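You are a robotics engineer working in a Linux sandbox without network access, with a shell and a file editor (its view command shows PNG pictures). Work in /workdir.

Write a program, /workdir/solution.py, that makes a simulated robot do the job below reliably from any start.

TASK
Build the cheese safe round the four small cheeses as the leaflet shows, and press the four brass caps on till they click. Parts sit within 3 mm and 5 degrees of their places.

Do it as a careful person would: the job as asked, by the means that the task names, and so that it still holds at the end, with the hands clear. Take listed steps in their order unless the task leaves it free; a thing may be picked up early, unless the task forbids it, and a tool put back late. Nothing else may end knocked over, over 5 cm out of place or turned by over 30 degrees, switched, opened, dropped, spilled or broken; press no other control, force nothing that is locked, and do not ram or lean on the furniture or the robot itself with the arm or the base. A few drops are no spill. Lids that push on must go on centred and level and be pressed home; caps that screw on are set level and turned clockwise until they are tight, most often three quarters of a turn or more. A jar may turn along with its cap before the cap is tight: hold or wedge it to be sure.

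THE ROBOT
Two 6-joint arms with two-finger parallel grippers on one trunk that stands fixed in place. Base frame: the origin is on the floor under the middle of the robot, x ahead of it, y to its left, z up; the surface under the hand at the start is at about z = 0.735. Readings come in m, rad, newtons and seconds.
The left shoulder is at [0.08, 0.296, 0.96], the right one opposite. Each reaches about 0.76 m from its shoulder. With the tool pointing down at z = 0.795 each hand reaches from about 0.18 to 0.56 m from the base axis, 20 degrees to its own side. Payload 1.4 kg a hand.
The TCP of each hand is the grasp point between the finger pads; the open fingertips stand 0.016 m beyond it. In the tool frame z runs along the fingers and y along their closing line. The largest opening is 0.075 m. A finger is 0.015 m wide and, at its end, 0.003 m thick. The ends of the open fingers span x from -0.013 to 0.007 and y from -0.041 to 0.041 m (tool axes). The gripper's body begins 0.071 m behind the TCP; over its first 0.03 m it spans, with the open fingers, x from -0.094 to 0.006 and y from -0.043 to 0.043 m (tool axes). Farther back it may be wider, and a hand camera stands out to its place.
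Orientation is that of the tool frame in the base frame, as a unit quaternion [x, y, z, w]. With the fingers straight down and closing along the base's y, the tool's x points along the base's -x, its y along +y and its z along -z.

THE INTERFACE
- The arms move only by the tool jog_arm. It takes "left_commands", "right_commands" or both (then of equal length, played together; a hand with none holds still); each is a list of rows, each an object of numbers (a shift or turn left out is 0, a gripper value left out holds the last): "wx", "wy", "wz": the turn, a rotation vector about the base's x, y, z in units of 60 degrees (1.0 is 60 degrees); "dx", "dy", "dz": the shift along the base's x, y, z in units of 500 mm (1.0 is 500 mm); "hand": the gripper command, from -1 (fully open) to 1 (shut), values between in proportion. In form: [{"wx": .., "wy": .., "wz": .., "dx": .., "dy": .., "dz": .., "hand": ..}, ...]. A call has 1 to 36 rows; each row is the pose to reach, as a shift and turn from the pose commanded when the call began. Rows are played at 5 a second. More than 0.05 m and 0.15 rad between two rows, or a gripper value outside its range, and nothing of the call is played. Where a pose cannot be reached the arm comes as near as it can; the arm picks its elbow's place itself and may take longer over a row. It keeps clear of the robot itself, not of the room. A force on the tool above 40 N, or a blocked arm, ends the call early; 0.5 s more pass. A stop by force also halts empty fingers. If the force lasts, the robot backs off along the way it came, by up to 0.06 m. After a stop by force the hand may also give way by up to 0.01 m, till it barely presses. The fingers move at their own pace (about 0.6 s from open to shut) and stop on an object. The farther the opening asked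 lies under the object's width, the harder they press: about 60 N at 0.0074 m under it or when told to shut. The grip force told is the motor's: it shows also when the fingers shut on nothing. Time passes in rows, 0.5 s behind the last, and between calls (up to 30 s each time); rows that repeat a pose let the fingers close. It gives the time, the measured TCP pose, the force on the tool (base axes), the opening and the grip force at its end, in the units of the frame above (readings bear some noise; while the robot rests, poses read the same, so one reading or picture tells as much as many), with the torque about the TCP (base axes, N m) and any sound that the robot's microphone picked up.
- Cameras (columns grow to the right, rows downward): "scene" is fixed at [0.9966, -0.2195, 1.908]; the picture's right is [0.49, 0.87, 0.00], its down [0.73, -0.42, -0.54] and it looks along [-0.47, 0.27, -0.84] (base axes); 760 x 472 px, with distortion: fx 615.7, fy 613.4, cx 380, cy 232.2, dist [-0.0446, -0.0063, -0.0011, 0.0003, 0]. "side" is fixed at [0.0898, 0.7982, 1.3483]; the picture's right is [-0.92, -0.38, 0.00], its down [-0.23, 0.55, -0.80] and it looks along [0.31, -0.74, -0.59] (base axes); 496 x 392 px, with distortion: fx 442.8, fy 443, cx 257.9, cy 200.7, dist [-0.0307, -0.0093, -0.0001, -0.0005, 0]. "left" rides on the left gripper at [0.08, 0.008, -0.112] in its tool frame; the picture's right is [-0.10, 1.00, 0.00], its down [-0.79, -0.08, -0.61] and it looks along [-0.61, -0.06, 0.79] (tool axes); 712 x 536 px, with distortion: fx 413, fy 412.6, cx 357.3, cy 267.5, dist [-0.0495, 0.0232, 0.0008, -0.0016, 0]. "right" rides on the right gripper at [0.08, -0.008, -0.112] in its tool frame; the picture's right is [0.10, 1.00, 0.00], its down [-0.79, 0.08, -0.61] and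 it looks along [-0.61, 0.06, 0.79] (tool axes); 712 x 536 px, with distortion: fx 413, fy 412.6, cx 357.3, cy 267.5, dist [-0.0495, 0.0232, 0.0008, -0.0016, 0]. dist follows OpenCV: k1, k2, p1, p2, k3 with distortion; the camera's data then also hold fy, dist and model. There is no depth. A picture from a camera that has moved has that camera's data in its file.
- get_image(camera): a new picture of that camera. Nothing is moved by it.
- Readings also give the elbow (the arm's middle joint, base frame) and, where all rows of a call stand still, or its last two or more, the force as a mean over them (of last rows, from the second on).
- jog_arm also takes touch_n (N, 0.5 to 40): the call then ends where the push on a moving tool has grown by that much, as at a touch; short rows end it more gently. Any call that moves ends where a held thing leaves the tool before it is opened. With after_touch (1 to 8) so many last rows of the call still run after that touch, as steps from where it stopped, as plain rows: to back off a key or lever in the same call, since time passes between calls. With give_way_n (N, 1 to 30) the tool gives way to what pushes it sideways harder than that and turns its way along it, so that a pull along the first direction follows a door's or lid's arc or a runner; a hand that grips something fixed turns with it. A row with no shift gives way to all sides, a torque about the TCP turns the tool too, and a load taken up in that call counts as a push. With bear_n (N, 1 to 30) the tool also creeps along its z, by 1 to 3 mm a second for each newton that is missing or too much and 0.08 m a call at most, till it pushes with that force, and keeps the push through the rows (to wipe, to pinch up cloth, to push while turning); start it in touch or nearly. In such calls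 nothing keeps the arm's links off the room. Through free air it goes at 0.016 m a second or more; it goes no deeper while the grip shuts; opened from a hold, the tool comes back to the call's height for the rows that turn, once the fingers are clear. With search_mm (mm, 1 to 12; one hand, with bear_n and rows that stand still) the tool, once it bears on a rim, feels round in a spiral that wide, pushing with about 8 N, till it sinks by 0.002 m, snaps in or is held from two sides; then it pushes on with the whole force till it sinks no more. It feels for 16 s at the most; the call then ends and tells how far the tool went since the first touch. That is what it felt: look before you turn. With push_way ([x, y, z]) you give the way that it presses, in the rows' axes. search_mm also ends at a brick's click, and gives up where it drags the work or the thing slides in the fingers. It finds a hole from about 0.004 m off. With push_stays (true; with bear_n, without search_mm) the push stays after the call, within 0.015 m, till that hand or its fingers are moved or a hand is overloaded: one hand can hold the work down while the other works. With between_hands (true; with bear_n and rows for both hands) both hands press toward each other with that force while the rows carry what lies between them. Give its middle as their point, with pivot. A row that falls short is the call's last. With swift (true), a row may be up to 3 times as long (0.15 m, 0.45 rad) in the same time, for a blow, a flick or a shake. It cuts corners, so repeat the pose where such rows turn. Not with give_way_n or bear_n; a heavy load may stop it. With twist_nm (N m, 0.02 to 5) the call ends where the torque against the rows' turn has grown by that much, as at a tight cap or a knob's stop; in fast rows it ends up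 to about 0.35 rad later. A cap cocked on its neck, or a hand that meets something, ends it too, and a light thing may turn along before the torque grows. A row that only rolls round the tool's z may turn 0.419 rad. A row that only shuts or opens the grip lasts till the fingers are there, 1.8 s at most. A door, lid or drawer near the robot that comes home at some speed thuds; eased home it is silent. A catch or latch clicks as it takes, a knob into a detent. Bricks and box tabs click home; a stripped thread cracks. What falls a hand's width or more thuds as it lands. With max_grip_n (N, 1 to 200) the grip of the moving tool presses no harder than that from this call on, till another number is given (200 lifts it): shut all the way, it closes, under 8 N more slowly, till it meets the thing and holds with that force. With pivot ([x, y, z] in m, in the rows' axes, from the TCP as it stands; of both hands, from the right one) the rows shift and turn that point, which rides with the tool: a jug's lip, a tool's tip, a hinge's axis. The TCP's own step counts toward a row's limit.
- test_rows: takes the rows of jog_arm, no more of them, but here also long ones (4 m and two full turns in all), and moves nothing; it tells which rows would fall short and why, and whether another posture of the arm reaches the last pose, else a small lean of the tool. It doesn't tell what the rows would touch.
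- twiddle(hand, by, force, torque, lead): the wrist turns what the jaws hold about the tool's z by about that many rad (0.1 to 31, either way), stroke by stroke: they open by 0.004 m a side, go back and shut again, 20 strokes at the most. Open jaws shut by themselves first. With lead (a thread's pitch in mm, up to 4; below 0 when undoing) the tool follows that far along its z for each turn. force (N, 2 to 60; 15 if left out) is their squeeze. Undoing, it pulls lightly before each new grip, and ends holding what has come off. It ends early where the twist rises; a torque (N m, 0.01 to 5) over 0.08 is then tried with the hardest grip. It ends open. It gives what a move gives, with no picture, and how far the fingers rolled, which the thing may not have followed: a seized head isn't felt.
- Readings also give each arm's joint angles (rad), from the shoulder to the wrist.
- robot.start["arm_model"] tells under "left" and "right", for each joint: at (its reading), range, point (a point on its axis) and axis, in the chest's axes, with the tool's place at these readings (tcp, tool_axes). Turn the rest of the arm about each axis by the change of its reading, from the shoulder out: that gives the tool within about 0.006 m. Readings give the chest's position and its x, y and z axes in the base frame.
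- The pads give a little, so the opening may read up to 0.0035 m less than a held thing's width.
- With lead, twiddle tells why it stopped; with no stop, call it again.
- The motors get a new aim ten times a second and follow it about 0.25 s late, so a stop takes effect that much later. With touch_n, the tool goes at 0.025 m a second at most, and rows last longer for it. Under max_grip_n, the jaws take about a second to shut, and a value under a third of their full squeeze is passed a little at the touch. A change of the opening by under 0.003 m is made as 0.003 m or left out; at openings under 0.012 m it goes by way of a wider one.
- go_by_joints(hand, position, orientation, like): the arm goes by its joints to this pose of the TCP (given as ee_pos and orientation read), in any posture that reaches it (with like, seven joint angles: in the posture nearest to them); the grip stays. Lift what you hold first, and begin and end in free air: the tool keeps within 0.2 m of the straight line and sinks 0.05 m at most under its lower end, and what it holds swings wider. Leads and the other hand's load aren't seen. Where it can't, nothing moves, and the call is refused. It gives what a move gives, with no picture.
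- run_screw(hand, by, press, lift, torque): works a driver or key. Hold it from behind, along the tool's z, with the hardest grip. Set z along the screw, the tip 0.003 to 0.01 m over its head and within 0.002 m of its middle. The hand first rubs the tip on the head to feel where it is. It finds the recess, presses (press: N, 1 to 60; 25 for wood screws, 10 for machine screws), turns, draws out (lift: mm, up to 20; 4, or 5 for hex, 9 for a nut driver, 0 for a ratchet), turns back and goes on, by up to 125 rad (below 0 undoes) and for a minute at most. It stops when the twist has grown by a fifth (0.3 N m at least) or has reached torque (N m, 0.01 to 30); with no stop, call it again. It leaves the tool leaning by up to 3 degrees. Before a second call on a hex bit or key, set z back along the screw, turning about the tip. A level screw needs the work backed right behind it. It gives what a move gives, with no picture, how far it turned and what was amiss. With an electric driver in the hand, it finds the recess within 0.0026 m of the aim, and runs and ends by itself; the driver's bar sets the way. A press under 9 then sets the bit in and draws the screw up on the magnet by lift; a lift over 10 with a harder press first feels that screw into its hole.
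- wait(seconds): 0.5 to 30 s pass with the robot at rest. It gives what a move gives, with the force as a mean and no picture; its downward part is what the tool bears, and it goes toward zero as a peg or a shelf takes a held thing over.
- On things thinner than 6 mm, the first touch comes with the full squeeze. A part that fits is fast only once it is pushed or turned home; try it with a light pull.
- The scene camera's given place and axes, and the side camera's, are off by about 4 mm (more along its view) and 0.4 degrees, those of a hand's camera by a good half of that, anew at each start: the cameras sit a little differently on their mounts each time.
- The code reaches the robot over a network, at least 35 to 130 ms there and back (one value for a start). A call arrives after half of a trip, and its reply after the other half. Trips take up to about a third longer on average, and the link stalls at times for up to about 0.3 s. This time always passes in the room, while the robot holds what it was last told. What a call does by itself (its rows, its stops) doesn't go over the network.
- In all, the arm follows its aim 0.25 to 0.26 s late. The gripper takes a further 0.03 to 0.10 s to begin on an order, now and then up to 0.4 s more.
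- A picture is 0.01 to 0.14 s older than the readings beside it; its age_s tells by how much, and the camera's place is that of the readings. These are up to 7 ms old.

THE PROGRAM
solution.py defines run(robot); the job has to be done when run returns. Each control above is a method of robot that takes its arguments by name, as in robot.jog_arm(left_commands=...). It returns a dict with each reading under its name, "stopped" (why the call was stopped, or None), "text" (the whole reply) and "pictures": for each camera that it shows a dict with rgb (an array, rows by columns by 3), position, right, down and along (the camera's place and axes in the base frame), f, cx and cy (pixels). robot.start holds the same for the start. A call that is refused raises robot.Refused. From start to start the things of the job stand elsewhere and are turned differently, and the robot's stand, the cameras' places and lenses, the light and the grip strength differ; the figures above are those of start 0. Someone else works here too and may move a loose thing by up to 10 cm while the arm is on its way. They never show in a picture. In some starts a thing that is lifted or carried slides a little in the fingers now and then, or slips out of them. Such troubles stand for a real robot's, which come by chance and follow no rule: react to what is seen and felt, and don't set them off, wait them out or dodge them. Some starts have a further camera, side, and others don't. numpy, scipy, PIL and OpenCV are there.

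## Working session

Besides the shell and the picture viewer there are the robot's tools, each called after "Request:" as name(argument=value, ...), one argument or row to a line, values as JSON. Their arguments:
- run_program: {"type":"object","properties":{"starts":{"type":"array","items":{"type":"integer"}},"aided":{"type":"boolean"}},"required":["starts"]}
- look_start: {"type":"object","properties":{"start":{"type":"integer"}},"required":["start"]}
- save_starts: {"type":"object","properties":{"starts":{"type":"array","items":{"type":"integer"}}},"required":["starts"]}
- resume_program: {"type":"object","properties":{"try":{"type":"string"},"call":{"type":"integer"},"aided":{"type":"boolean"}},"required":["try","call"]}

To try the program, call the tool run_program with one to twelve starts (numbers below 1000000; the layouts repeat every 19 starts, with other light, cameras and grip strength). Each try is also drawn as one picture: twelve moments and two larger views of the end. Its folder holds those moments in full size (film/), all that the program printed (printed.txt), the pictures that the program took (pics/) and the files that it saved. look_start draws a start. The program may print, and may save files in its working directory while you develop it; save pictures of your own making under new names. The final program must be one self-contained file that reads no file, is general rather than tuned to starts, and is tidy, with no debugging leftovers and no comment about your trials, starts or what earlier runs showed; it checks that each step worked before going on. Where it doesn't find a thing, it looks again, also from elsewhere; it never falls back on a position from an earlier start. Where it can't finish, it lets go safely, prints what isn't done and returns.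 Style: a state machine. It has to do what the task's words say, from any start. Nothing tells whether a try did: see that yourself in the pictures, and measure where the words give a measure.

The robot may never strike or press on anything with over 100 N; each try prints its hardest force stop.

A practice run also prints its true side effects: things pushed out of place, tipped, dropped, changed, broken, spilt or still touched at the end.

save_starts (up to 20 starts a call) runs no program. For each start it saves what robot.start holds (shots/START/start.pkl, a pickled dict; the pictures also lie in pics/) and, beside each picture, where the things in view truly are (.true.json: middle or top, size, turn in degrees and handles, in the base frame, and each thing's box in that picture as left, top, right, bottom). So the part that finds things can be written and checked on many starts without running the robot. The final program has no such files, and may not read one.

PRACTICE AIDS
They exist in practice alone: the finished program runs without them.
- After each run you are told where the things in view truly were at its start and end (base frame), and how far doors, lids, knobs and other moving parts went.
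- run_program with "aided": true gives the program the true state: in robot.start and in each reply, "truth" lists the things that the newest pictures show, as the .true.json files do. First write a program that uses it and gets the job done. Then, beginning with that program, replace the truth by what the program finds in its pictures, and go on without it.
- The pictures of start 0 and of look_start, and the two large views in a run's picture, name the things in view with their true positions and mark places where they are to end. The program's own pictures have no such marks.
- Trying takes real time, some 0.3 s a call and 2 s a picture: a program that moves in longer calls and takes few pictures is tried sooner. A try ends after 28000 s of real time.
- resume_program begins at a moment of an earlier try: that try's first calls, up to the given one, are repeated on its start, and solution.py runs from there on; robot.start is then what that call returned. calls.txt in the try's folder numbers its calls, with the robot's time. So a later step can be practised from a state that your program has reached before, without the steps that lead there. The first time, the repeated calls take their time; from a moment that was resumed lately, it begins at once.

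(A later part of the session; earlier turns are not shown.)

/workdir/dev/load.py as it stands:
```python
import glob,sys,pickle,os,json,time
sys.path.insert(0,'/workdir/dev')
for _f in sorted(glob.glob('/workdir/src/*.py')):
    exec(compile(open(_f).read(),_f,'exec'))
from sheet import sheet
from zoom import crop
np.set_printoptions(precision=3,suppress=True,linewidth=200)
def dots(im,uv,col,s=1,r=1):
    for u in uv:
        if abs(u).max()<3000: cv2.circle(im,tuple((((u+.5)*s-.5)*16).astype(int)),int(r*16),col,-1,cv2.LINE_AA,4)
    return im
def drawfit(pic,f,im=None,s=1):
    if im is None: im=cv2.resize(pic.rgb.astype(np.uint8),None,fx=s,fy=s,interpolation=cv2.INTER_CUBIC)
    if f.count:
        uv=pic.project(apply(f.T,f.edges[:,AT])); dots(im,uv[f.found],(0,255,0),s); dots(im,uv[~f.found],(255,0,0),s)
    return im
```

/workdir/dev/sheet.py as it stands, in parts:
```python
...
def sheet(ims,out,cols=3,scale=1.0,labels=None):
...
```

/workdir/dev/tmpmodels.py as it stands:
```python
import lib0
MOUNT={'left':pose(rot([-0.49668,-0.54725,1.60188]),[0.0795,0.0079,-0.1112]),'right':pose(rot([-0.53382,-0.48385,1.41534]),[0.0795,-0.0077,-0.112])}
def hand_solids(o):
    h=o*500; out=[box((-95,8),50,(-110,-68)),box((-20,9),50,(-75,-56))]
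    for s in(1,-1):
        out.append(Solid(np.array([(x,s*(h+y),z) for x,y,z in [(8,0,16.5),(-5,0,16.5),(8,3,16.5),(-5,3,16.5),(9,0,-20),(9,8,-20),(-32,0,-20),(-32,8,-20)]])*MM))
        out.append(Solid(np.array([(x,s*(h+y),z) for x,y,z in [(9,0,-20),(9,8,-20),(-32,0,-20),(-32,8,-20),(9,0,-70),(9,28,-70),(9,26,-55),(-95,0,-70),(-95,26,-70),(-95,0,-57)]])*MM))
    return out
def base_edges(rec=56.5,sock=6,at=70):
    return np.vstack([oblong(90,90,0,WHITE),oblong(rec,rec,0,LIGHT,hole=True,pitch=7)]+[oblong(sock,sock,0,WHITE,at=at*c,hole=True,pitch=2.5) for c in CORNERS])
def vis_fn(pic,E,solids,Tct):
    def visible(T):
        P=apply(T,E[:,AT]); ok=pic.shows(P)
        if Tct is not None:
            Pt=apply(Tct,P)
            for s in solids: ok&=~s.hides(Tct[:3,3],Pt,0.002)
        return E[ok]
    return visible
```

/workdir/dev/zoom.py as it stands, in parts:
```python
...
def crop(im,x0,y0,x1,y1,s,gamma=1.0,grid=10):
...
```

```bash
cd /workdir; cat dev/lib0.py dev/geom.py dev/armfit.py
```

```text
import numpy as np, pickle, cv2
from scipy.spatial.transform import Rotation as Rot
np.set_printoptions(precision=4,suppress=True,linewidth=200)
UP=np.array([0,0,1.])
def rot(v): return cv2.Rodrigues(np.asarray(v,float))[0]
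def rotvec(R): return Rot.from_matrix(R).as_rotvec()
def pose(R=None,p=(0,0,0)):
    T=np.eye(4)
    if R is not None: T[:3,:3]=R
    T[:3,3]=p; return T
def inv(T): return pose(T[:3,:3].T,-T[:3,:3].T@T[:3,3])
def app(T,P): return np.asarray(P)@T[:3,:3].T+T[:3,3]
def rx(a): return rot([a,0,0])
def ry(a): return rot([0,a,0])
def rz(a): return rot([0,0,a])
DOWN=np.diag([-1.,1,-1])
SH={'left':np.array([0.06,0.3,0.96]),'right':np.array([0.06,-0.3,0.96])}
L1,L2,L3,BEND=0.264,0.25225,0.074,0.2402
TCPW=np.array([0.044,0,0.16635])
LO=np.array([-2.5,-1.53589,0.03491,-1.53589,-1.53589,-2.05949]); HI=np.array([2.5,2.05949,3.05433,1.53589,1.53589,2.05949])
def fk(side,q):
    a=rz(q[0]); e=q[1]+q[2]-BEND; t=q[1]+q[2]+q[3]
    W=SH[side]+a@np.array([0.02+L1*np.sin(q[1])+L2*np.sin(e)+L3*np.sin(t),0,L1*np.cos(q[1])+L2*np.cos(e)+L3*np.cos(t)])
    R=a@ry(t)@rx(-q[4])@rz(q[5])
    return pose(R,W+R@TCPW)
def ik(side,T):
    R=T[:3,:3]; W=T[:3,3]-R@TCPW-SH[side]
    a=np.arctan2(W[1],W[0]); M=rz(-a)@R
    yaw=np.arcsin(np.clip(M[1,2],-1,1)); t=np.arctan2(M[0,2],M[2,2])%(2*np.pi)
    N=(ry(t)@rx(-yaw)).T@M; roll=np.arctan2(N[1,0],N[0,0])
    u=np.hypot(W[0],W[1])-0.02-L3*np.sin(t); v=W[2]-L3*np.cos(t)
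    c=(u*u+v*v-L1*L1-L2*L2)/(2*L1*L2)
    if abs(c)>1: return None
    b=np.arccos(c); q1=np.arctan2(u,v)-np.arctan2(L2*np.sin(b),L1+L2*c)
    q=np.array([a,q1,b+BEND,t-q1-b-BEND,yaw,roll])
    return q if np.all((q>LO)&(q<HI)) else None
def read_q(r,side):
    j=r[side+'_joint angles']; s=1 if side=='right' else -1
    return np.array([s*j[0],j[1],j[3],j[4],-s*(j[5]-np.pi/2),s*j[6]])
def read_T(r,side): return pose(Rot.from_quat(r[side+'_orientation']).as_matrix(),r[side+'_ee_pos'])
def cam_T(p):
    R=np.array([p['right'],p['down'],p['along']]).T; U,_,V=np.linalg.svd(R); return pose(U@V,p['position'])
def tool(p,head=0,tilt=0,side_tilt=0):
    return pose(rz(np.radians(head))@ry(-np.radians(tilt))@rx(np.radians(side_tilt))@DOWN,p)
class Arm:
    def __init__(s,robot,side):
        s.robot=robot; s.side=side; s.r=robot.start; s.cmd=read_T(s.r,side); s.log=[]
    def rows(s,poses,hand=None):
        out=[]
        for T in poses:
            d=(T[:3,3]-s.cmd[:3,3])/0.5; w=rotvec(T[:3,:3]@s.cmd[:3,:3].T)/(np.pi/3)
            row=dict(zip(('dx','dy','dz','wx','wy','wz'),map(float,np.r_[d,w])))
            if hand is not None: row['hand']=float(hand)
            out.append(row)
        return out
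    def jog(s,poses,hand=None,**kw):
        s.r=s.robot.jog_arm(**{s.side+'_commands':s.rows(poses,hand)},**kw); s.cmd=poses[-1]
        if s.r['stopped']: print('STOP',s.r['stopped'])
        return s.r
    def line(s,T,step=0.04,hold=1,**kw):
        d=T[:3,3]-s.cmd[:3,3]; w=rotvec(T[:3,:3]@s.cmd[:3,:3].T)
        n=int(max(1,np.ceil(np.linalg.norm(d)/step),np.ceil(np.linalg.norm(w)/0.13)))
        P=[pose(rot(w*k/n)@s.cmd[:3,:3],s.cmd[:3,3]+d*k/n) for k in range(1,n+1)]+[T]*hold
        while P:
            s.jog(P[:36],**kw); P=P[36:]
        return s.r
    def sync(s,T):
        s.r=s.robot.go_by_joints(hand=s.side,position=[float(v) for v in T[:3,3]],orientation=[float(v) for v in Rot.from_matrix(T[:3,:3]).as_quat()]); s.cmd=T
    def grip(s,opening,**kw): return s.jog([s.cmd],hand=1-2*opening/0.075,**kw)
    def err(s):
        T=read_T(s.r,s.side); return np.r_[(T[:3,3]-s.cmd[:3,3])*1000,np.degrees(rotvec(T[:3,:3]@s.cmd[:3,:3].T))]
    def look(s,cam=None,tag=''):
        r=s.robot.get_image(camera=cam or s.side); p=r['pictures'][cam or s.side]
        rec=dict(tag=tag,side=s.side,cam=cam or s.side,pic=p,r={k:v for k,v in r.items() if k!='pictures'},last={k:v for k,v in s.r.items() if k!='pictures'},cmd=s.cmd)
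        s.log.append(rec); return rec
import copy
def refine_geometry(items,make,theta,steps,iters=3,verbose=True,prior=None):
    """items: list of dict(pic,T,keep(fn T,E->mask),cov). make(theta,pic,T)->(edges, picture)"""
    names=list(theta); th=np.array([theta[k] for k in names],float); st=np.array([steps.get(k,0.05) for k in names])
    for it in range(iters):
        H=np.diag(1/(np.array([(prior or {}).get(k,40*s) for k,s in zip(names,st)]))**2); g=np.zeros(len(th)); rs=[]
        for I in items:
            E,pic=make(dict(zip(names,th)),I['pic'],I['T']); ok=I['keep'](I['T'],E)
            if ok.sum()<8: continue
            o=Outline(pic,E[ok],I['T']); off,clear=find_edges(pic,o,2.0 if it else 3.0)
            J=[]
            for k in range(len(th)):
                t=th.copy(); t[k]+=st[k]; E2,p2=make(dict(zip(names,t)),I['pic'],I['T'])
                J.append(((p2.project(apply(I['T'],E2[ok][:,AT]))-o.uv)*o.normal).sum(1)/st[k] if len(E2)==len(E) else 0*off)
            J=np.array(J).T; w=clear/(1+(off/(0.8 if it else 2))**2)**2/0.3**2/4
            S=o.slope; Hp=S.T@(S*w[:,None])+np.linalg.inv(I.get('cov',spread(30,10))); K=np.linalg.solve(Hp,S.T*w)
            Jr=J-S@(K@J); H+=J.T@(Jr*w[:,None]); g+=Jr.T@(w*off); I['_']=(K@off,K@J); rs.append((off-S@(K@off))[w>0.5])
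        d=np.linalg.solve(H,g); th+=d
        for I in items:
            if '_' in I: a,b=I.pop('_'); I['T']=I['T']@step_pose(a-b@d)
    if verbose: print(' '.join('%s=%.2f(%.2f)'%x for x in zip(names,th,np.sqrt(np.diag(np.linalg.inv(H))))),'rms %.3f'%np.concatenate(rs).std())
    return dict(zip(names,th))
exec(open('/workdir/dev/load.py').read()); exec(open('/workdir/dev/tmpmodels.py').read())
from scipy.optimize import least_squares
res=pickle.load(open('dev/basefits.pkl','rb'))
np.set_printoptions(precision=2,suppress=True,linewidth=200,formatter={'float':lambda x:'%6.2f'%x})
def chain(side,q):
    F=[pose(rz(q[0]),lib0.SH[side])]
    F.append(F[-1]@pose(ry(q[1]),[0.02,0,0])); F.append(F[-1]@pose(ry(q[2]-lib0.BEND),[0,0,lib0.L1]))
    F.append(F[-1]@pose(ry(q[3]+lib0.BEND),[0,0,lib0.L2])); F.append(F[-1]@pose(rx(-q[4]),[0,0,lib0.L3])); F.append(F[-1]@pose(rz(q[5])))
    F.append(F[-1]@shift(*lib0.TCPW)); return F
AX=np.array([[0,0,1],[0,1,0],[0,1,0],[0,1,0],[-1,0,0],[0,0,1.]])
def twist(F,v): return adjoint(F)@v
def torques(F):
    m=[(1,[0,0,.13],1.2),(2,[0,0,.12],1.0),(3,[0,0,.04],.45),(4,[0,0,.03],.4),(5,[0,0,.08],.6)]
    t=np.zeros(6)
    for j in range(6):
        for k,c,w in m:
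            if k>=j: t[j]+=(F[j][:3,:3]@AX[j])@np.cross(apply(F[k],c)-F[j][:3,3],[0,0,-9.81*w])
    return t
DATA={}
for key,X in res.items():
    side=key[1]
    G=np.mean([inv(lib0.read_T(x['last'],side))@x['given'] for x in X],0); G[:3,:3]=Rotation.from_matrix(G[:3,:3]).as_matrix()
    D=[]
    for x in X:
        Tr=x['given']@inv(G); Tt=x['B']@inv(x['T'])@inv(MOUNT[side]); q=lib0.ik(side,Tr); F=chain(side,q)
        e=pose_step(inv(Tr)@Tt); A=adjoint(inv(Tr)); Ab=adjoint(inv(Tr)@x['B'])
        C=Ab@np.linalg.inv(x['info'])@Ab.T
        Jq=np.array([A@twist(F[j],np.r_[0,0,0,AX[j]]) for j in range(6)]).T
        D.append(dict(e=e,C=C,Jq=Jq,F=F,A=A,Ab=Ab,q=q,tau=torques(F),tag=x['tag'],Tr=Tr,qc=lib0.ik(side,x['cmd'])))
    DATA[key]=D
def solve(D,feat,noise):
    H=[];y=[];raw=[]
    for d in D:
        J=feat(d); W=np.linalg.inv(np.linalg.cholesky(d['C']+d['Jq']@np.diag((np.array(noise)*DEG)**2)@d['Jq'].T+spread(.1,.02)))
        H.append(W@J);y.append(W@d['e']);raw.append(J)
    H=np.vstack(H);y=np.concatenate(y); n=H.shape[1]
    P=np.linalg.inv(H.T@H+np.eye(n)); x=P@H.T@y
    r=np.array([d['e']-J@x for d,J in zip(D,raw)]); rq=np.array([np.linalg.solve(d['Jq'],k) for d,k in zip(D,r)])
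    ev=-0.5*(((y-H@x)**2).sum()+x@x)+0.5*np.linalg.slogdet(P)[1]
    return x,r,rq,ev,np.sqrt(np.diag(P))
common=lambda d:np.c_[np.diag([1.5*MM]*3+[.3*DEG]*3),d['Ab'][:,[0,1,5]]*[.4*MM,.4*MM,.3*DEG]]
if __name__=='__main__':
  models={
  'off':lambda d:np.c_[common(d),d['Jq']*2*DEG],
  'off+grav':lambda d:np.c_[common(d),d['Jq']*2*DEG,d['Jq'][:,1:5]*d['tau'][1:5]*.3*DEG],
  'off+grav+gain':lambda d:np.c_[common(d),d['Jq']*2*DEG,d['Jq'][:,1:5]*d['tau'][1:5]*.3*DEG,d['Jq']*(d['q']-[0,.3,1.4,1.1,0,0])*.01],
  'links':lambda d:np.hstack([common(d)]+[d['A']@adjoint(f)@np.diag([2*MM]*3+[1*DEG]*3) for f in d['F'][:6]]+[d['Jq']*2*DEG]),
  'links+grav':lambda d:np.hstack([common(d)]+[d['A']@adjoint(f)@np.diag([2*MM]*3+[1*DEG]*3) for f in d['F'][:6]]+[d['Jq']*2*DEG,d['Jq'][:,1:5]*d['tau'][1:5]*.3*DEG]),
  'tcp':lambda d:np.c_[common(d),adjoint(pose(d['Tr'][:3,:3].T))@np.diag([5*MM]*3+[3*DEG]*3),np.diag([0]*3+[3*DEG]*3)],
  }
  for nm,f in models.items():
    print('==',nm)
    for key,D in DATA.items():
        x,r,rq,ev,sd=solve([d for d in D if d['tag']=='pose'],f,[.12,.05,.05,.05,.05,.05])
        print(key[0][-3:],key[1][0],'ev %7.1f'%ev,'rms',r.std(0)*[1000,1000,1000,57.3,57.3,57.3],'q',np.degrees(rq.std(0)), np.r_[x[:6],x[9:15]*2,x[15:19]*.3] if nm=='off+grav' else '')
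```

View /workdir/start0/pics/000_scene.png

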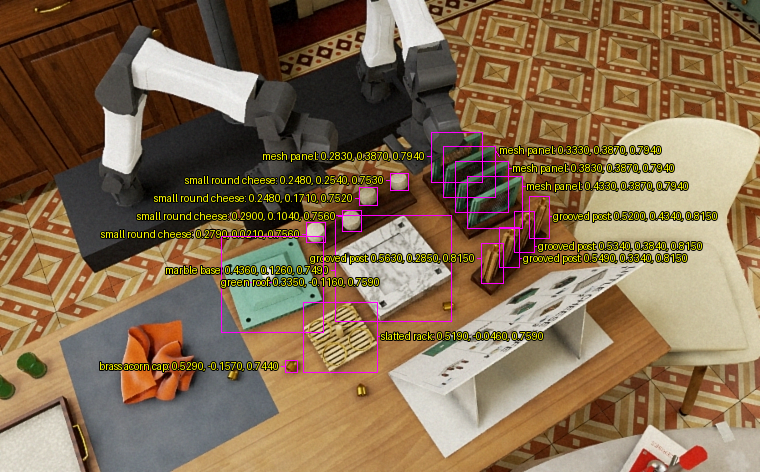

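```bash
cd /workdir; cat dev/sheet.py dev/zoom.py dev/fit0.py; ls v | head -80; python -c "
import json
d=json.load(open('shots/0/pics/000_scene.true.json')) if __import__('os').path.exists('shots/0/pics/000_scene.true.json') else None
print(d)
"; ls shots/0/pics
```

```text
import sys,pickle,cv2,numpy as np
def sheet(ims,out,cols=3,scale=1.0,labels=None):
    ims=[np.ascontiguousarray(cv2.resize(i,None,fx=scale,fy=scale,interpolation=cv2.INTER_AREA if scale<1 else cv2.INTER_CUBIC)) for i in ims]
    h=max(i.shape[0] for i in ims); w=max(i.shape[1] for i in ims); rows=-(-len(ims)//cols)
    S=np.zeros((rows*h,cols*w,3),np.uint8)
    for k,i in enumerate(ims):
        if labels: cv2.putText(i,str(labels[k]),(5,i.shape[0]-8),0,0.6,(0,255,255),2)
        S[k//cols*h:k//cols*h+i.shape[0],k%cols*w:k%cols*w+i.shape[1]]=i
    cv2.imwrite(out,S[:,:,::-1])
import cv2,numpy as np
def crop(im,x0,y0,x1,y1,s,gamma=1.0,grid=10):
    c=cv2.resize(im[y0:y1,x0:x1],None,fx=s,fy=s,interpolation=cv2.INTER_CUBIC)
    if gamma!=1: c=(255*(c/255.)**gamma).astype(np.uint8)
    c=np.ascontiguousarray(c)
    if grid:
        for x in range(-(-x0//grid)*grid,x1,grid):
            X=int((x-x0+.5)*s); cv2.line(c,(X,0),(X,6),(255,0,255),1)
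            if x%(2*grid)==0: cv2.putText(c,str(x),(X-10,17),0,0.35,(255,0,255),1)
        for y in range(-(-y0//grid)*grid,y1,grid):
            Y=int((y-y0+.5)*s); cv2.line(c,(0,Y),(6,Y),(255,0,255),1)
            if y%(2*grid)==0: cv2.putText(c,str(y),(8,Y+4),0,0.35,(255,0,255),1)
    return c
from lib0 import *
from scipy.optimize import least_squares
def proj(p,Pc):
    z=np.maximum(Pc[...,2],1e-3); x=Pc[...,0]/z; y=Pc[...,1]/z; k1,k2,p1,p2,_=p['dist']; r=np.minimum(x*x+y*y,2.0)
    d=1+k1*r+k2*r*r
    return np.stack([p['f']*(x*d+2*p1*x*y+p2*(r+2*x*x))+p['cx'],p['fy']*(y*d+p1*(r+2*y*y)+2*p2*x*y)+p['cy']],-1)-OFF
OFF=0.0
def rays(p,uv):
    K=np.array([[p['f'],0,p['cx']],[0,p['fy'],p['cy']],[0,0,1]])
    n=cv2.undistortPoints(np.asarray(uv,float).reshape(-1,1,2)+OFF,K,np.array(p['dist'])).reshape(-1,2)
    return np.c_[n,np.ones(len(n))]
def hit(p,T,uv,z):
    d=rays(p,uv)@T[:3,:3].T; return T[:3,3]+d*((z-T[2,3])/d[:,2])[:,None]
def seg(a,b,n,m=0.08):
    a=np.array(a,float);b=np.array(b,float); t=np.linspace(m,1-m,n)[:,None]
    return np.c_[a+(b-a)*t,np.tile((b-a)/np.linalg.norm(b-a),(n,1))]
def square(c,h,n,m=0.08):
    c=np.array(c,float); K=[c+h*np.array(k) for k in((1,1,0),(-1,1,0),(-1,-1,0),(1,-1,0))]
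    return np.vstack([seg(K[i],K[(i+1)%4],n,m) for i in range(4)])
def circle(c,r,n):
    a=np.arange(n)*2*np.pi/n; return np.c_[c[0]+r*np.cos(a),c[1]+r*np.sin(a),np.full(n,c[2]),-np.sin(a),np.cos(a),0*a]
CORN=np.array([(1,1),(-1,1),(-1,-1),(1,-1)])
def delta(v): return pose(rot(v[3:6]),v[:3])
def normals(p,Tco,E):
    uv=proj(p,app(Tco,E[:,:3])); t=proj(p,app(Tco,E[:,:3]+1e-4*E[:,3:6]))-uv
    t/=np.linalg.norm(t,axis=1,keepdims=True)+1e-12
    return uv,np.c_[-t[:,1],t[:,0]]
def profiles(img,uv,n,R,step=0.5):
    s=np.arange(-R,R+1e-6,step); t=np.c_[-n[:,1],n[:,0]]; acc=0
    for o in(-1,0,1):
        P=(uv[:,None]+n[:,None]*s[None,:,None]+t[:,None]*o).astype(np.float32)
        acc=acc+cv2.remap(img,P[...,0],P[...,1],cv2.INTER_LINEAR,borderMode=cv2.BORDER_REPLICATE)
    return s,acc/3
def edges(img,uv,n,R,sig):
    s,pr=profiles(img,uv,n,R+1.5)
    g=np.linalg.norm(pr[:,3:]+pr[:,2:-1]-pr[:,1:-2]-pr[:,:-3],axis=2)/2; s=(s[1:-2]+s[2:-1])/2
    pk=(g[:,1:-1]>=g[:,2:])&(g[:,1:-1]>g[:,:-2])
    sc=np.where(pk,np.minimum(g[:,1:-1],60)*np.exp(-s[1:-1]**2/2/sig**2),0); k=sc.argmax(1)+1; i=np.arange(len(k))
    a,b,c=g[i,k-1],g[i,k],g[i,k+1]
    return s[k]+0.5*np.clip(0.5*(a-c)/np.minimum(a-2*b+c,-1e-6),-1,1),np.where(sc.max(1)>0,b,0)
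def draw(p,uv,col=(255,0,0),s=1,im=None,r=1):
    if im is None: im=cv2.resize(p['rgb'],None,fx=s,fy=s,interpolation=cv2.INTER_CUBIC)
    for u in uv:
        if abs(u).max()<3000: cv2.circle(im,tuple((((u+.5)*s-.5)*16).astype(int)),int(r*16),col,-1,cv2.LINE_AA,4)
    return im
a.png
b.png
c.png
d.png
leaf.png
mean.png
mean_left.png
mean_right.png
scenes0.png
scenes1.png
scenes2.png
sides.png
{'time_s': 0.0, 'things': [{'name': 'marble base', 'centre': [0.436, 0.126, 0.749], 'size': [0.18, 0.18, 0.028], 'yaw': -87.0, 'tilt': 0, 'foot_top_z': [0.735, 0.763], 'box': [335, 215, 451, 321]}, {'name': 'grooved post', 'centre': [0.52, 0.434, 0.815], 'size': [0.022, 0.022, 0.148], 'yaw': -74.0, 'tilt': 0, 'foot_top_z': [0.741, 0.889], 'box': [529, 196, 549, 238]}, {'name': 'grooved post', 'centre': [0.534, 0.384, 0.815], 'size': [0.022, 0.022, 0.148], 'yaw': -74.0, 'tilt': 0, 'foot_top_z': [0.741, 0.889], 'box': [514, 211, 534, 252]}, {'name': 'grooved post', 'centre': [0.549, 0.334, 0.815], 'size': [0.022, 0.022, 0.148], 'yaw': -74.0, 'tilt': 0, 'foot_top_z': [0.741, 0.889], 'box': [499, 227, 519, 267]}, {'name': 'grooved post', 'centre': [0.563, 0.285, 0.815], 'size': [0.022, 0.022, 0.148], 'yaw': -74.0, 'tilt': 0, 'foot_top_z': [0.741, 0.889], 'box': [481, 243, 503, 283]}, {'name': 'slatted rack', 'centre': [0.519, -0.046, 0.759], 'size': [0.111, 0.111, 0.049], 'yaw': 92.0, 'tilt': 0, 'foot_top_z': [0.735, 0.784], 'box': [303, 302, 377, 372]}, {'name': 'small round cheese', 'centre': [0.248, 0.254, 0.753], 'size': [0.041, 0.04, 0.026], 'yaw': -24.0, 'tilt': 19, 'foot_top_z': [0.732, 0.774], 'box': [390, 173, 408, 190]}, {'name': 'small round cheese', 'centre': [0.248, 0.171, 0.752], 'size': [0.041, 0.04, 0.026], 'yaw': 14.0, 'tilt': 17, 'foot_top_z': [0.733, 0.772], 'box': [359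, 187, 377, 205]}, {'name': 'small round cheese', 'centre': [0.29, 0.104, 0.756], 'size': [0.041, 0.04, 0.026], 'yaw': 52.0, 'tilt': 0, 'foot_top_z': [0.743, 0.769], 'box': [342, 210, 361, 231]}, {'name': 'small round cheese', 'centre': [0.279, 0.021, 0.756], 'size': [0.041, 0.04, 0.026], 'yaw': 78.0, 'tilt': 0, 'foot_top_z': [0.743, 0.769], 'box': [306, 222, 325, 242]}, {'name': 'mesh panel', 'centre': [0.283, 0.387, 0.794], 'size': [0.127, 0.012, 0.109], 'yaw': -90.0, 'tilt': 0, 'foot_top_z': [0.74, 0.849], 'box': [431, 132, 482, 182]}, {'name': 'mesh panel', 'centre': [0.333, 0.387, 0.794], 'size': [0.127, 0.012, 0.109], 'yaw': -90.0, 'tilt': 0, 'foot_top_z': [0.74, 0.849], 'box': [443, 146, 495, 197]}, {'name': 'mesh panel', 'centre': [0.383, 0.387, 0.794], 'size': [0.127, 0.012, 0.109], 'yaw': -90.0, 'tilt': 0, 'foot_top_z': [0.74, 0.849], 'box': [455, 161, 508, 212]}, {'name': 'mesh panel', 'centre': [0.433, 0.387, 0.794], 'size': [0.127, 0.012, 0.109], 'yaw': -90.0, 'tilt': 0, 'foot_top_z': [0.74, 0.849], 'box': [467, 176, 522, 228]}, {'name': 'green roof', 'centre': [0.335, -0.116, 0.759], 'size': [0.172, 0.172, 0.049], 'yaw': -97.0, 'tilt': 0, 'foot_top_z': [0.735, 0.784], 'box': [221, 236, 323, 332]}, {'name': 'brass acorn cap', 'centre': [0.529, -0.157, 0.744], 'size': [0.018, 0.018, 0.024], 'yaw': 120.0, 'tilt': 90, 'foot_top_z': [0.735, 0.753], 'box': [285, 360, 297, 372]}]}
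000_left.json
000_left.png
000_left.true.json
000_right.json
000_right.png
000_right.true.json
000_scene.json
000_scene.png
000_scene.true.json
000_side.json
000_side.png
000_side.true.json
```

```bash
cd /workdir; cat > dev/t.py <<'E'
exec(open('/workdir/dev/load.py').read())
L=pickle.load(open('runs/004_start0/log.pkl','rb'))
print(L.keys() if isinstance(L,dict) else type(L))
ims=[L['L'][i]['pic']['rgb'] for i in (10,11,13,15)]+[L['R'][i]['pic']['rgb'] for i in (1,5)]
cv2.imwrite('v/a.png',np.vstack([np.hstack(ims[i:i+2]) for i in (0,2,4)])[:,:,::-1])
E
python dev/t.py
```

```text
dict_keys(['L', 'R'])
```

View /workdir/v/a.png

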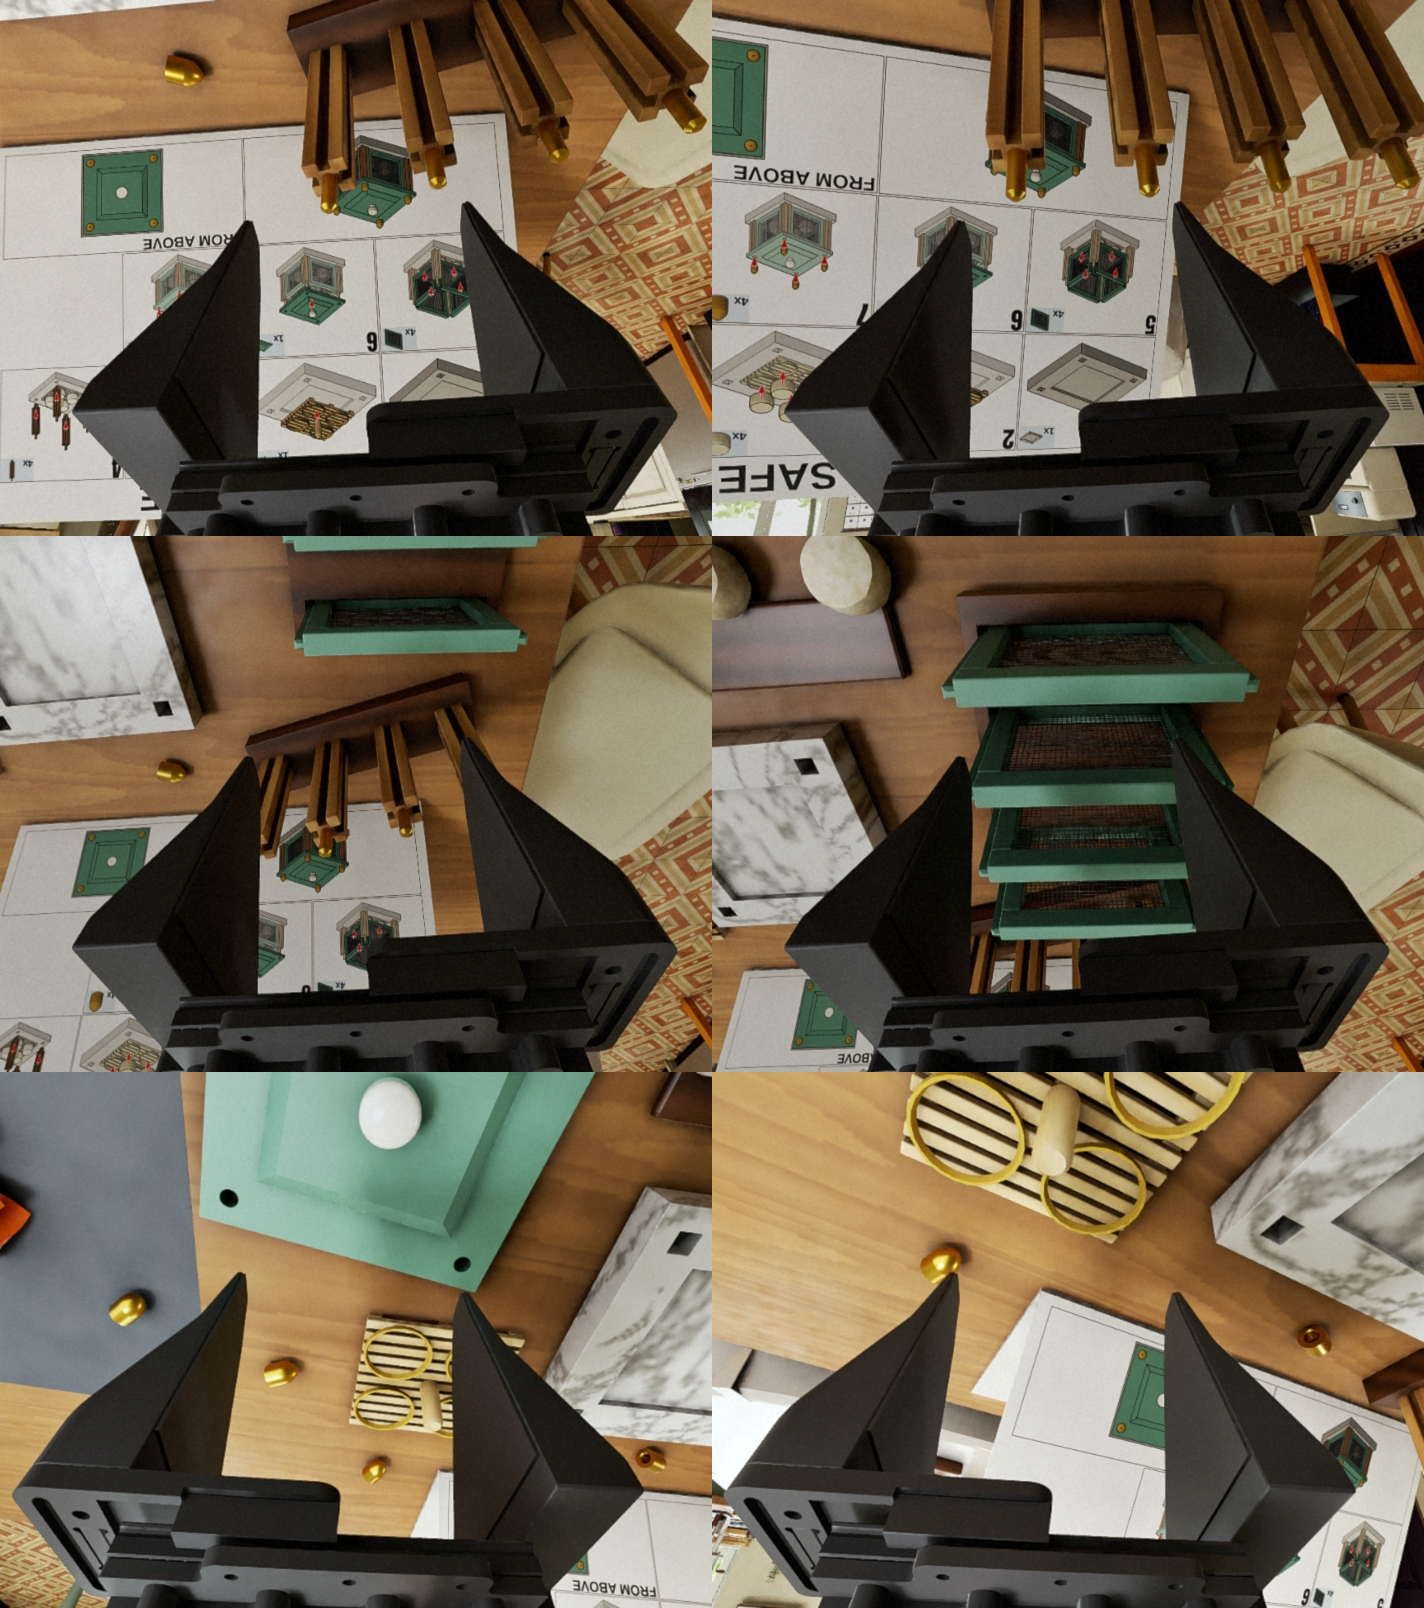

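```bash
cd /workdir; cat > dev/t.py <<'E'
exec(open('/workdir/dev/load.py').read())
L=pickle.load(open('runs/004_start0/log.pkl','rb'))
ims=[L['R'][i]['pic']['rgb'] for i in (0,2,3,4,6,7,8,9,10)]+[L['L'][i]['pic']['rgb'] for i in (12,14,16,17,18,19,20)]
sheet(ims,'v/a.png',4,0.6,labels=['R0','R2','R3','R4','R6','R7','R8','R9','R10','L12','L14','L16','L17','L18','L19','L20'])
E
python dev/t.py
```

```text
(no output)
```

View /workdir/v/a.png

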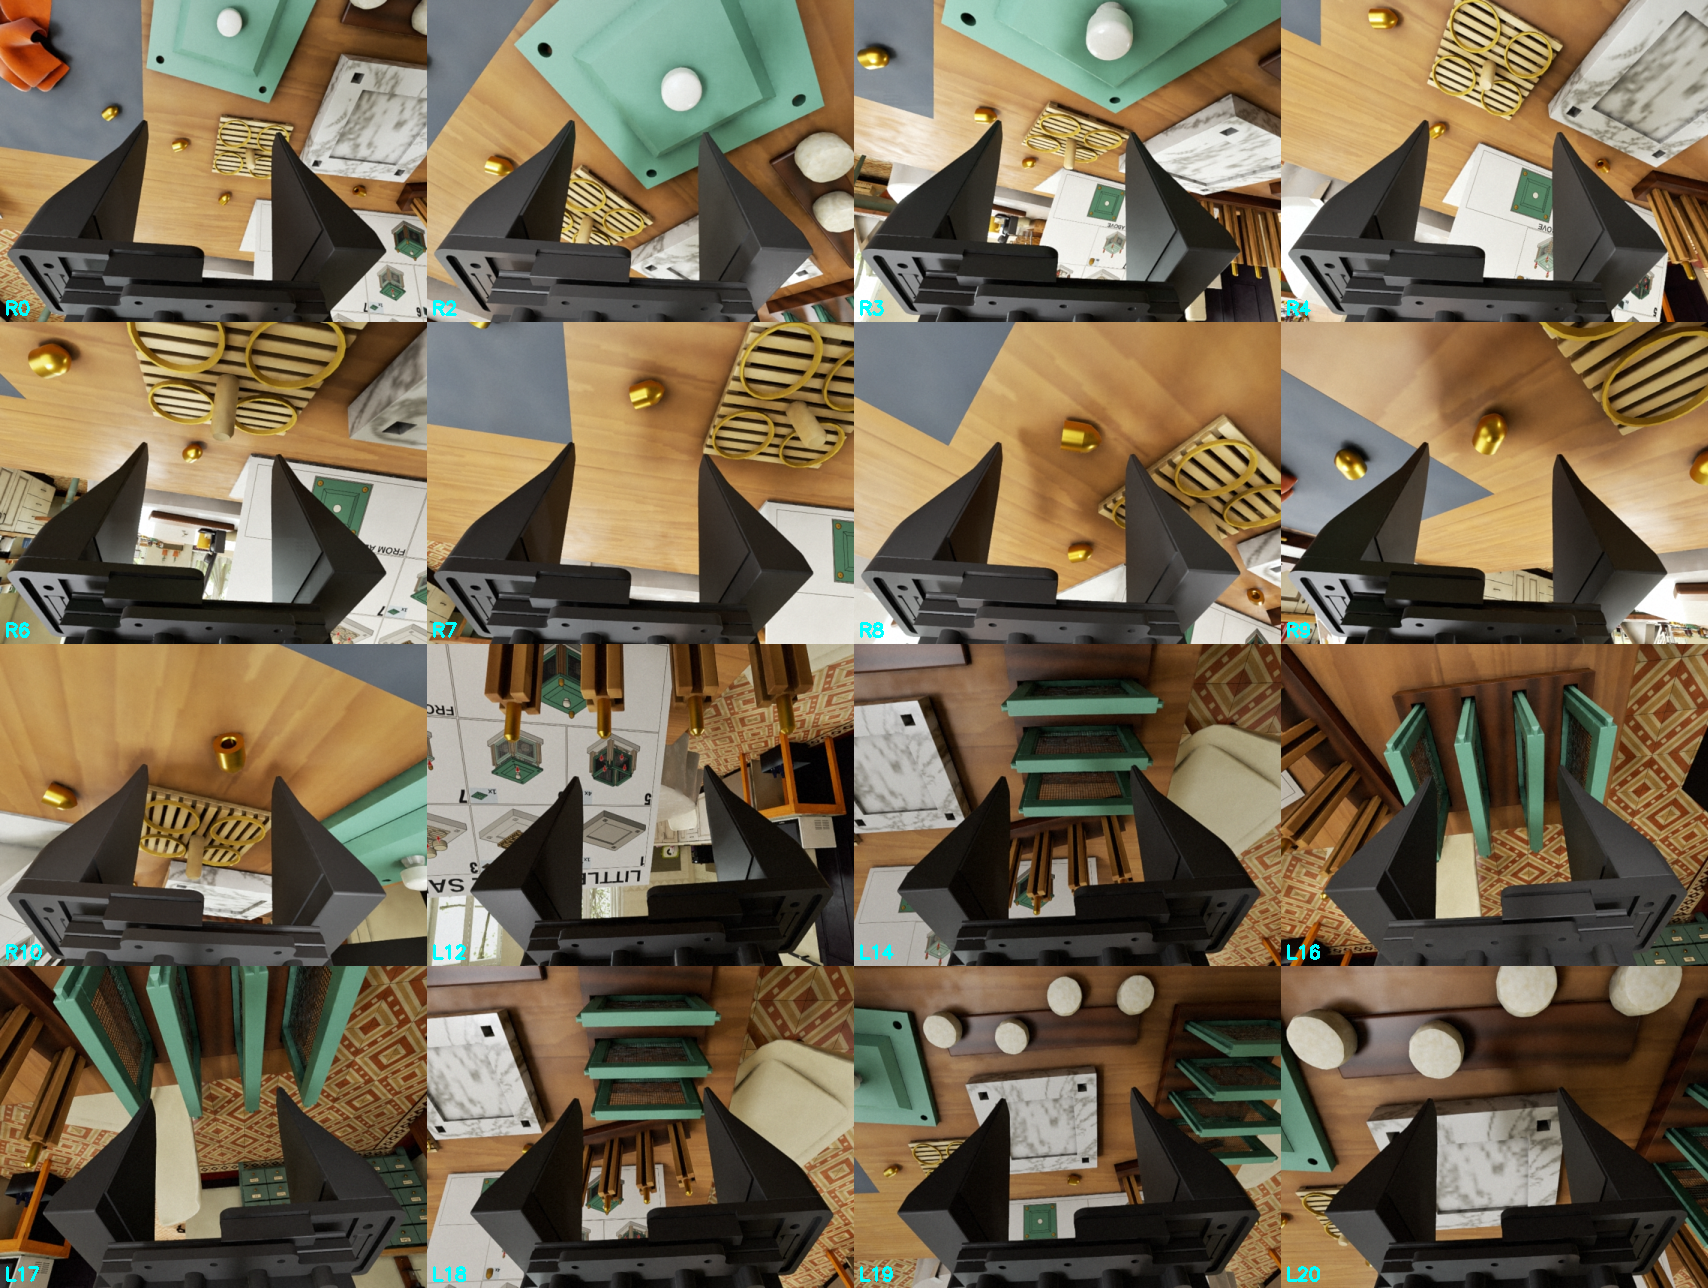

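View /workdir/v/leaf.png

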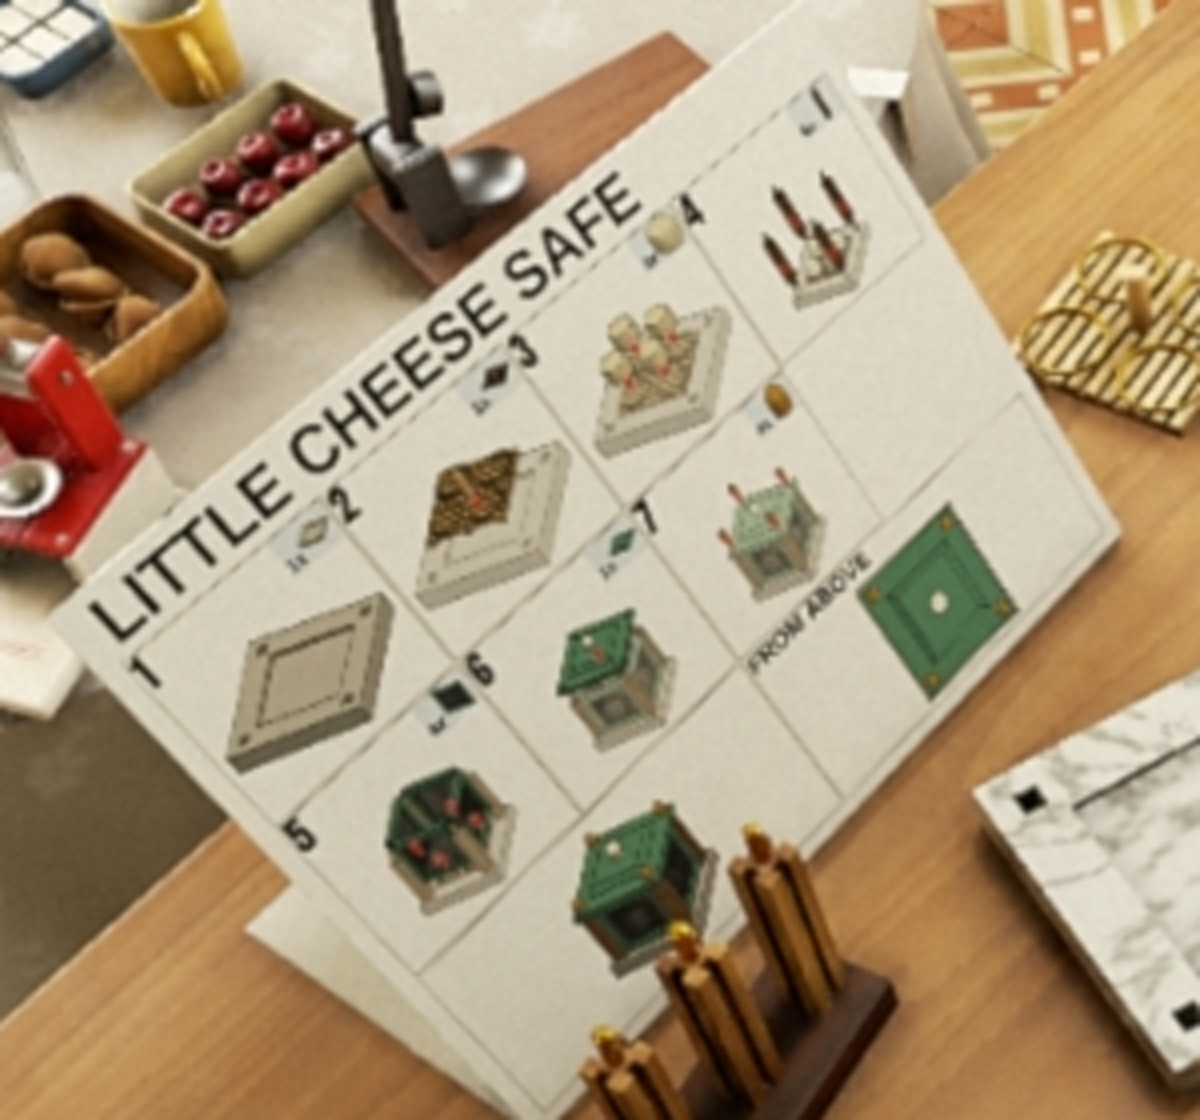

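```bash
cd /workdir; cat > dev/t.py <<'E'
exec(open('/workdir/dev/load.py').read())
L=pickle.load(open('runs/007_start0/log.pkl','rb'))
print({k:[(x['tag'],x['last'][x['side']+'_opening']) for x in v] for k,v in L.items()})
sheet([x['pic']['rgb'] for k in L for x in L[k]],'v/a.png',6,0.4)
E
python dev/t.py
```

```text
Traceback (most recent call last):
  File "/workdir/dev/t.py", line 3, in <module>
    print({k:[(x['tag'],x['last'][x['side']+'_opening']) for x in v] for k,v in L.items()})
               ~^^^^^^^
TypeError: tuple indices must be integers or slices, not str
```

View /workdir/v/a.png

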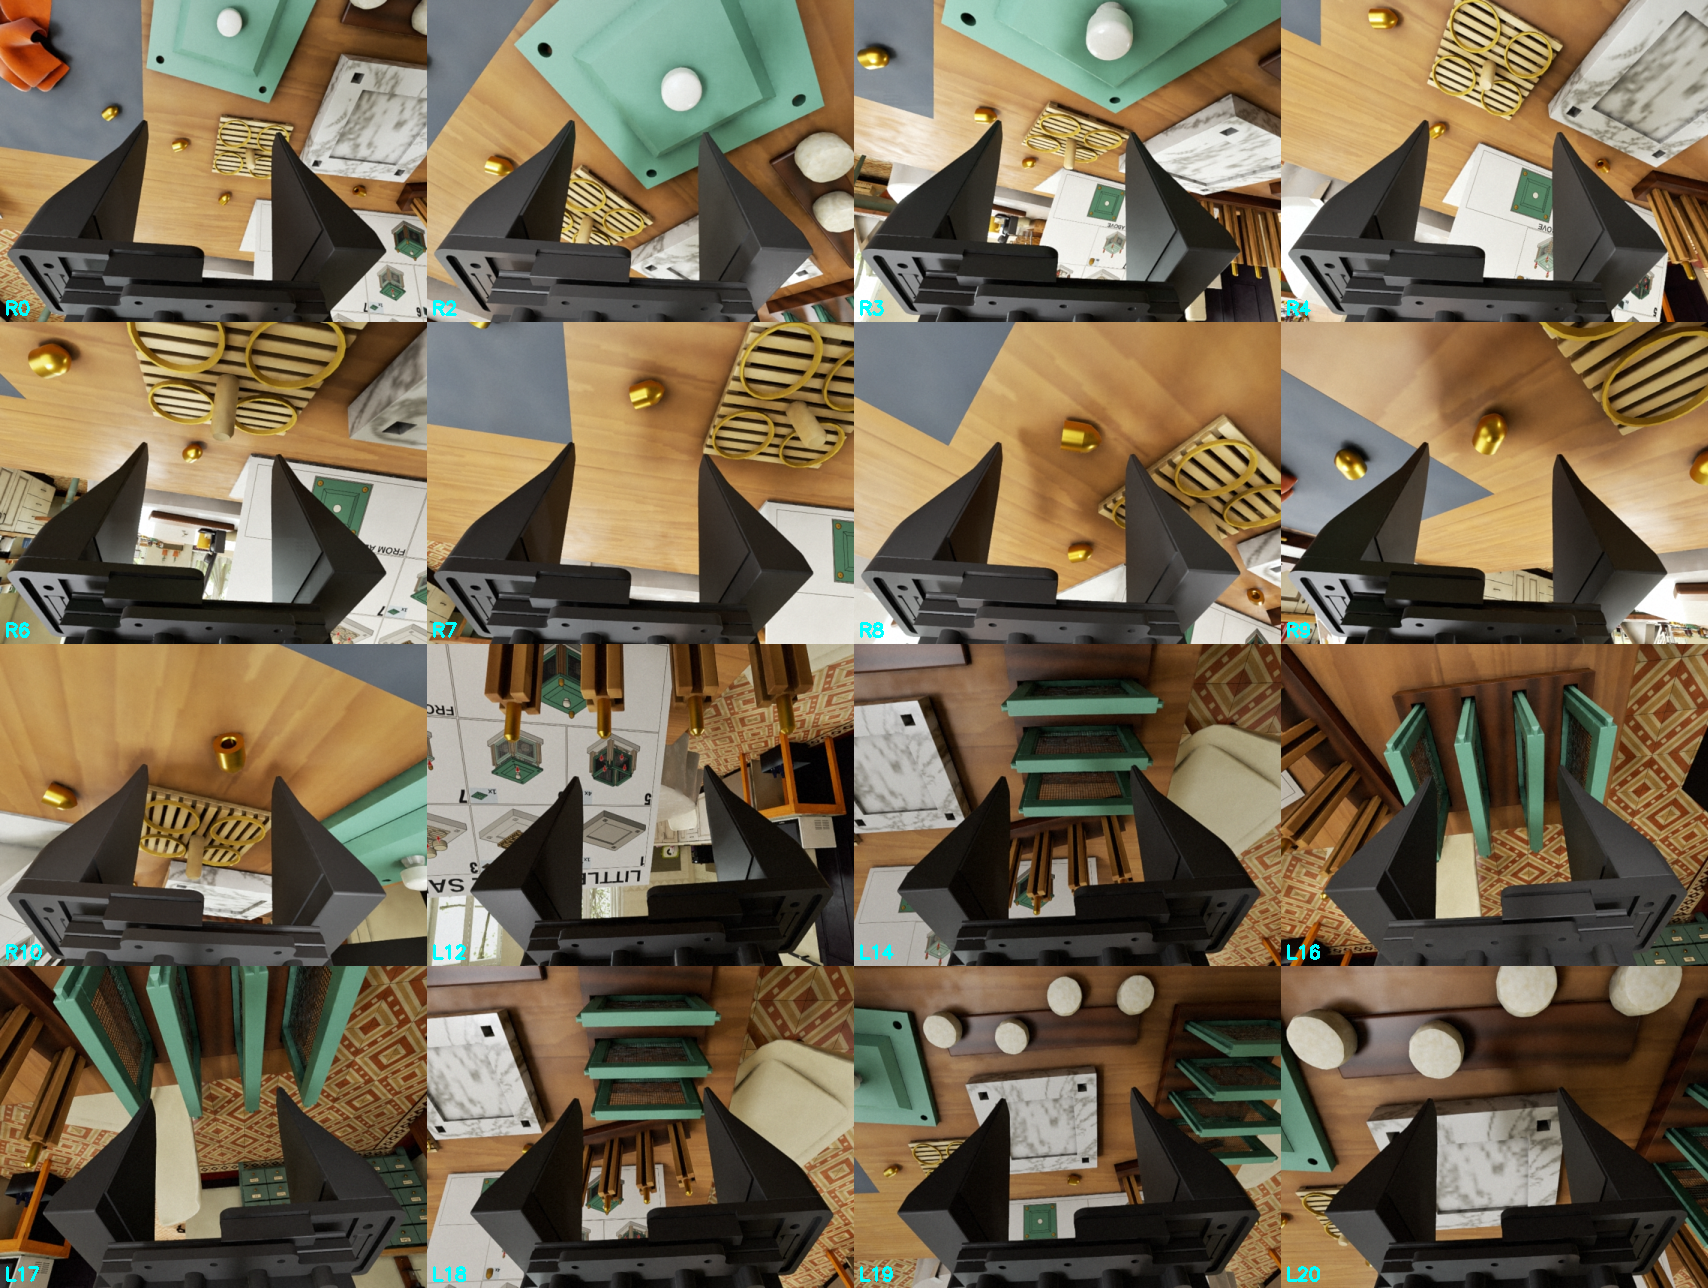

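```bash
cd /workdir; cat > dev/t.py <<'E'
exec(open('/workdir/dev/load.py').read())
L=pickle.load(open('runs/007_start0/log.pkl','rb'))
print({k:(len(v),type(v[0])) for k,v in L.items()})
P=[x for k in L for x in L[k] if isinstance(x,dict)]
print([(x['side'],x['tag'],x['last'][x['side']+'_opening']) for x in P])
sheet([x['pic']['rgb'] for x in P],'v/a.png',6,0.33)
E
python dev/t.py
```

```text
{'L': (12, <class 'dict'>), 'R': (12, <class 'dict'>), 'steps': (133, <class 'tuple'>), 'q': (6, <class 'numpy.float64'>)}
[('left', 0.075, 0.075), ('left', 0.05, 0.0501), ('left', 0.022, 0.0221), ('left', 0.0, 0.0), ('left', 0.075, 0.075), ('left', 0.05, 0.0501), ('left', 0.022, 0.0221), ('left', 0.0, 0.0), ('left', 0.075, 0.075), ('left', 0.05, 0.0501), ('left', 0.022, 0.0221), ('left', 0.0, 0.0), ('right', 0.075, 0.075), ('right', 0.05, 0.0501), ('right', 0.022, 0.0221), ('right', 0.0, 0.0), ('right', 0.075, 0.0745), ('right', 0.05, 0.0504), ('right', 0.022, 0.0216), ('right', 0.0, 0.0), ('right', 0.075, 0.0745), ('right', 0.05, 0.0504), ('right', 0.022, 0.0216), ('right', 0.0, 0.0)]
```

```bash
cd /workdir; cat > dev/t.py <<'E'
exec(open('/workdir/dev/load.py').read())
L=pickle.load(open('runs/007_start0/log.pkl','rb'))
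ims=[np.max([L['L'][i+4*k]['pic']['rgb'] for k in range(3)],0) for i in range(4)]
sheet([crop(im,0,170,712,536,1,0.55,20) for im in ims],'v/a.png',2,1.2)
E
python dev/t.py
```

```text
(no output)
```

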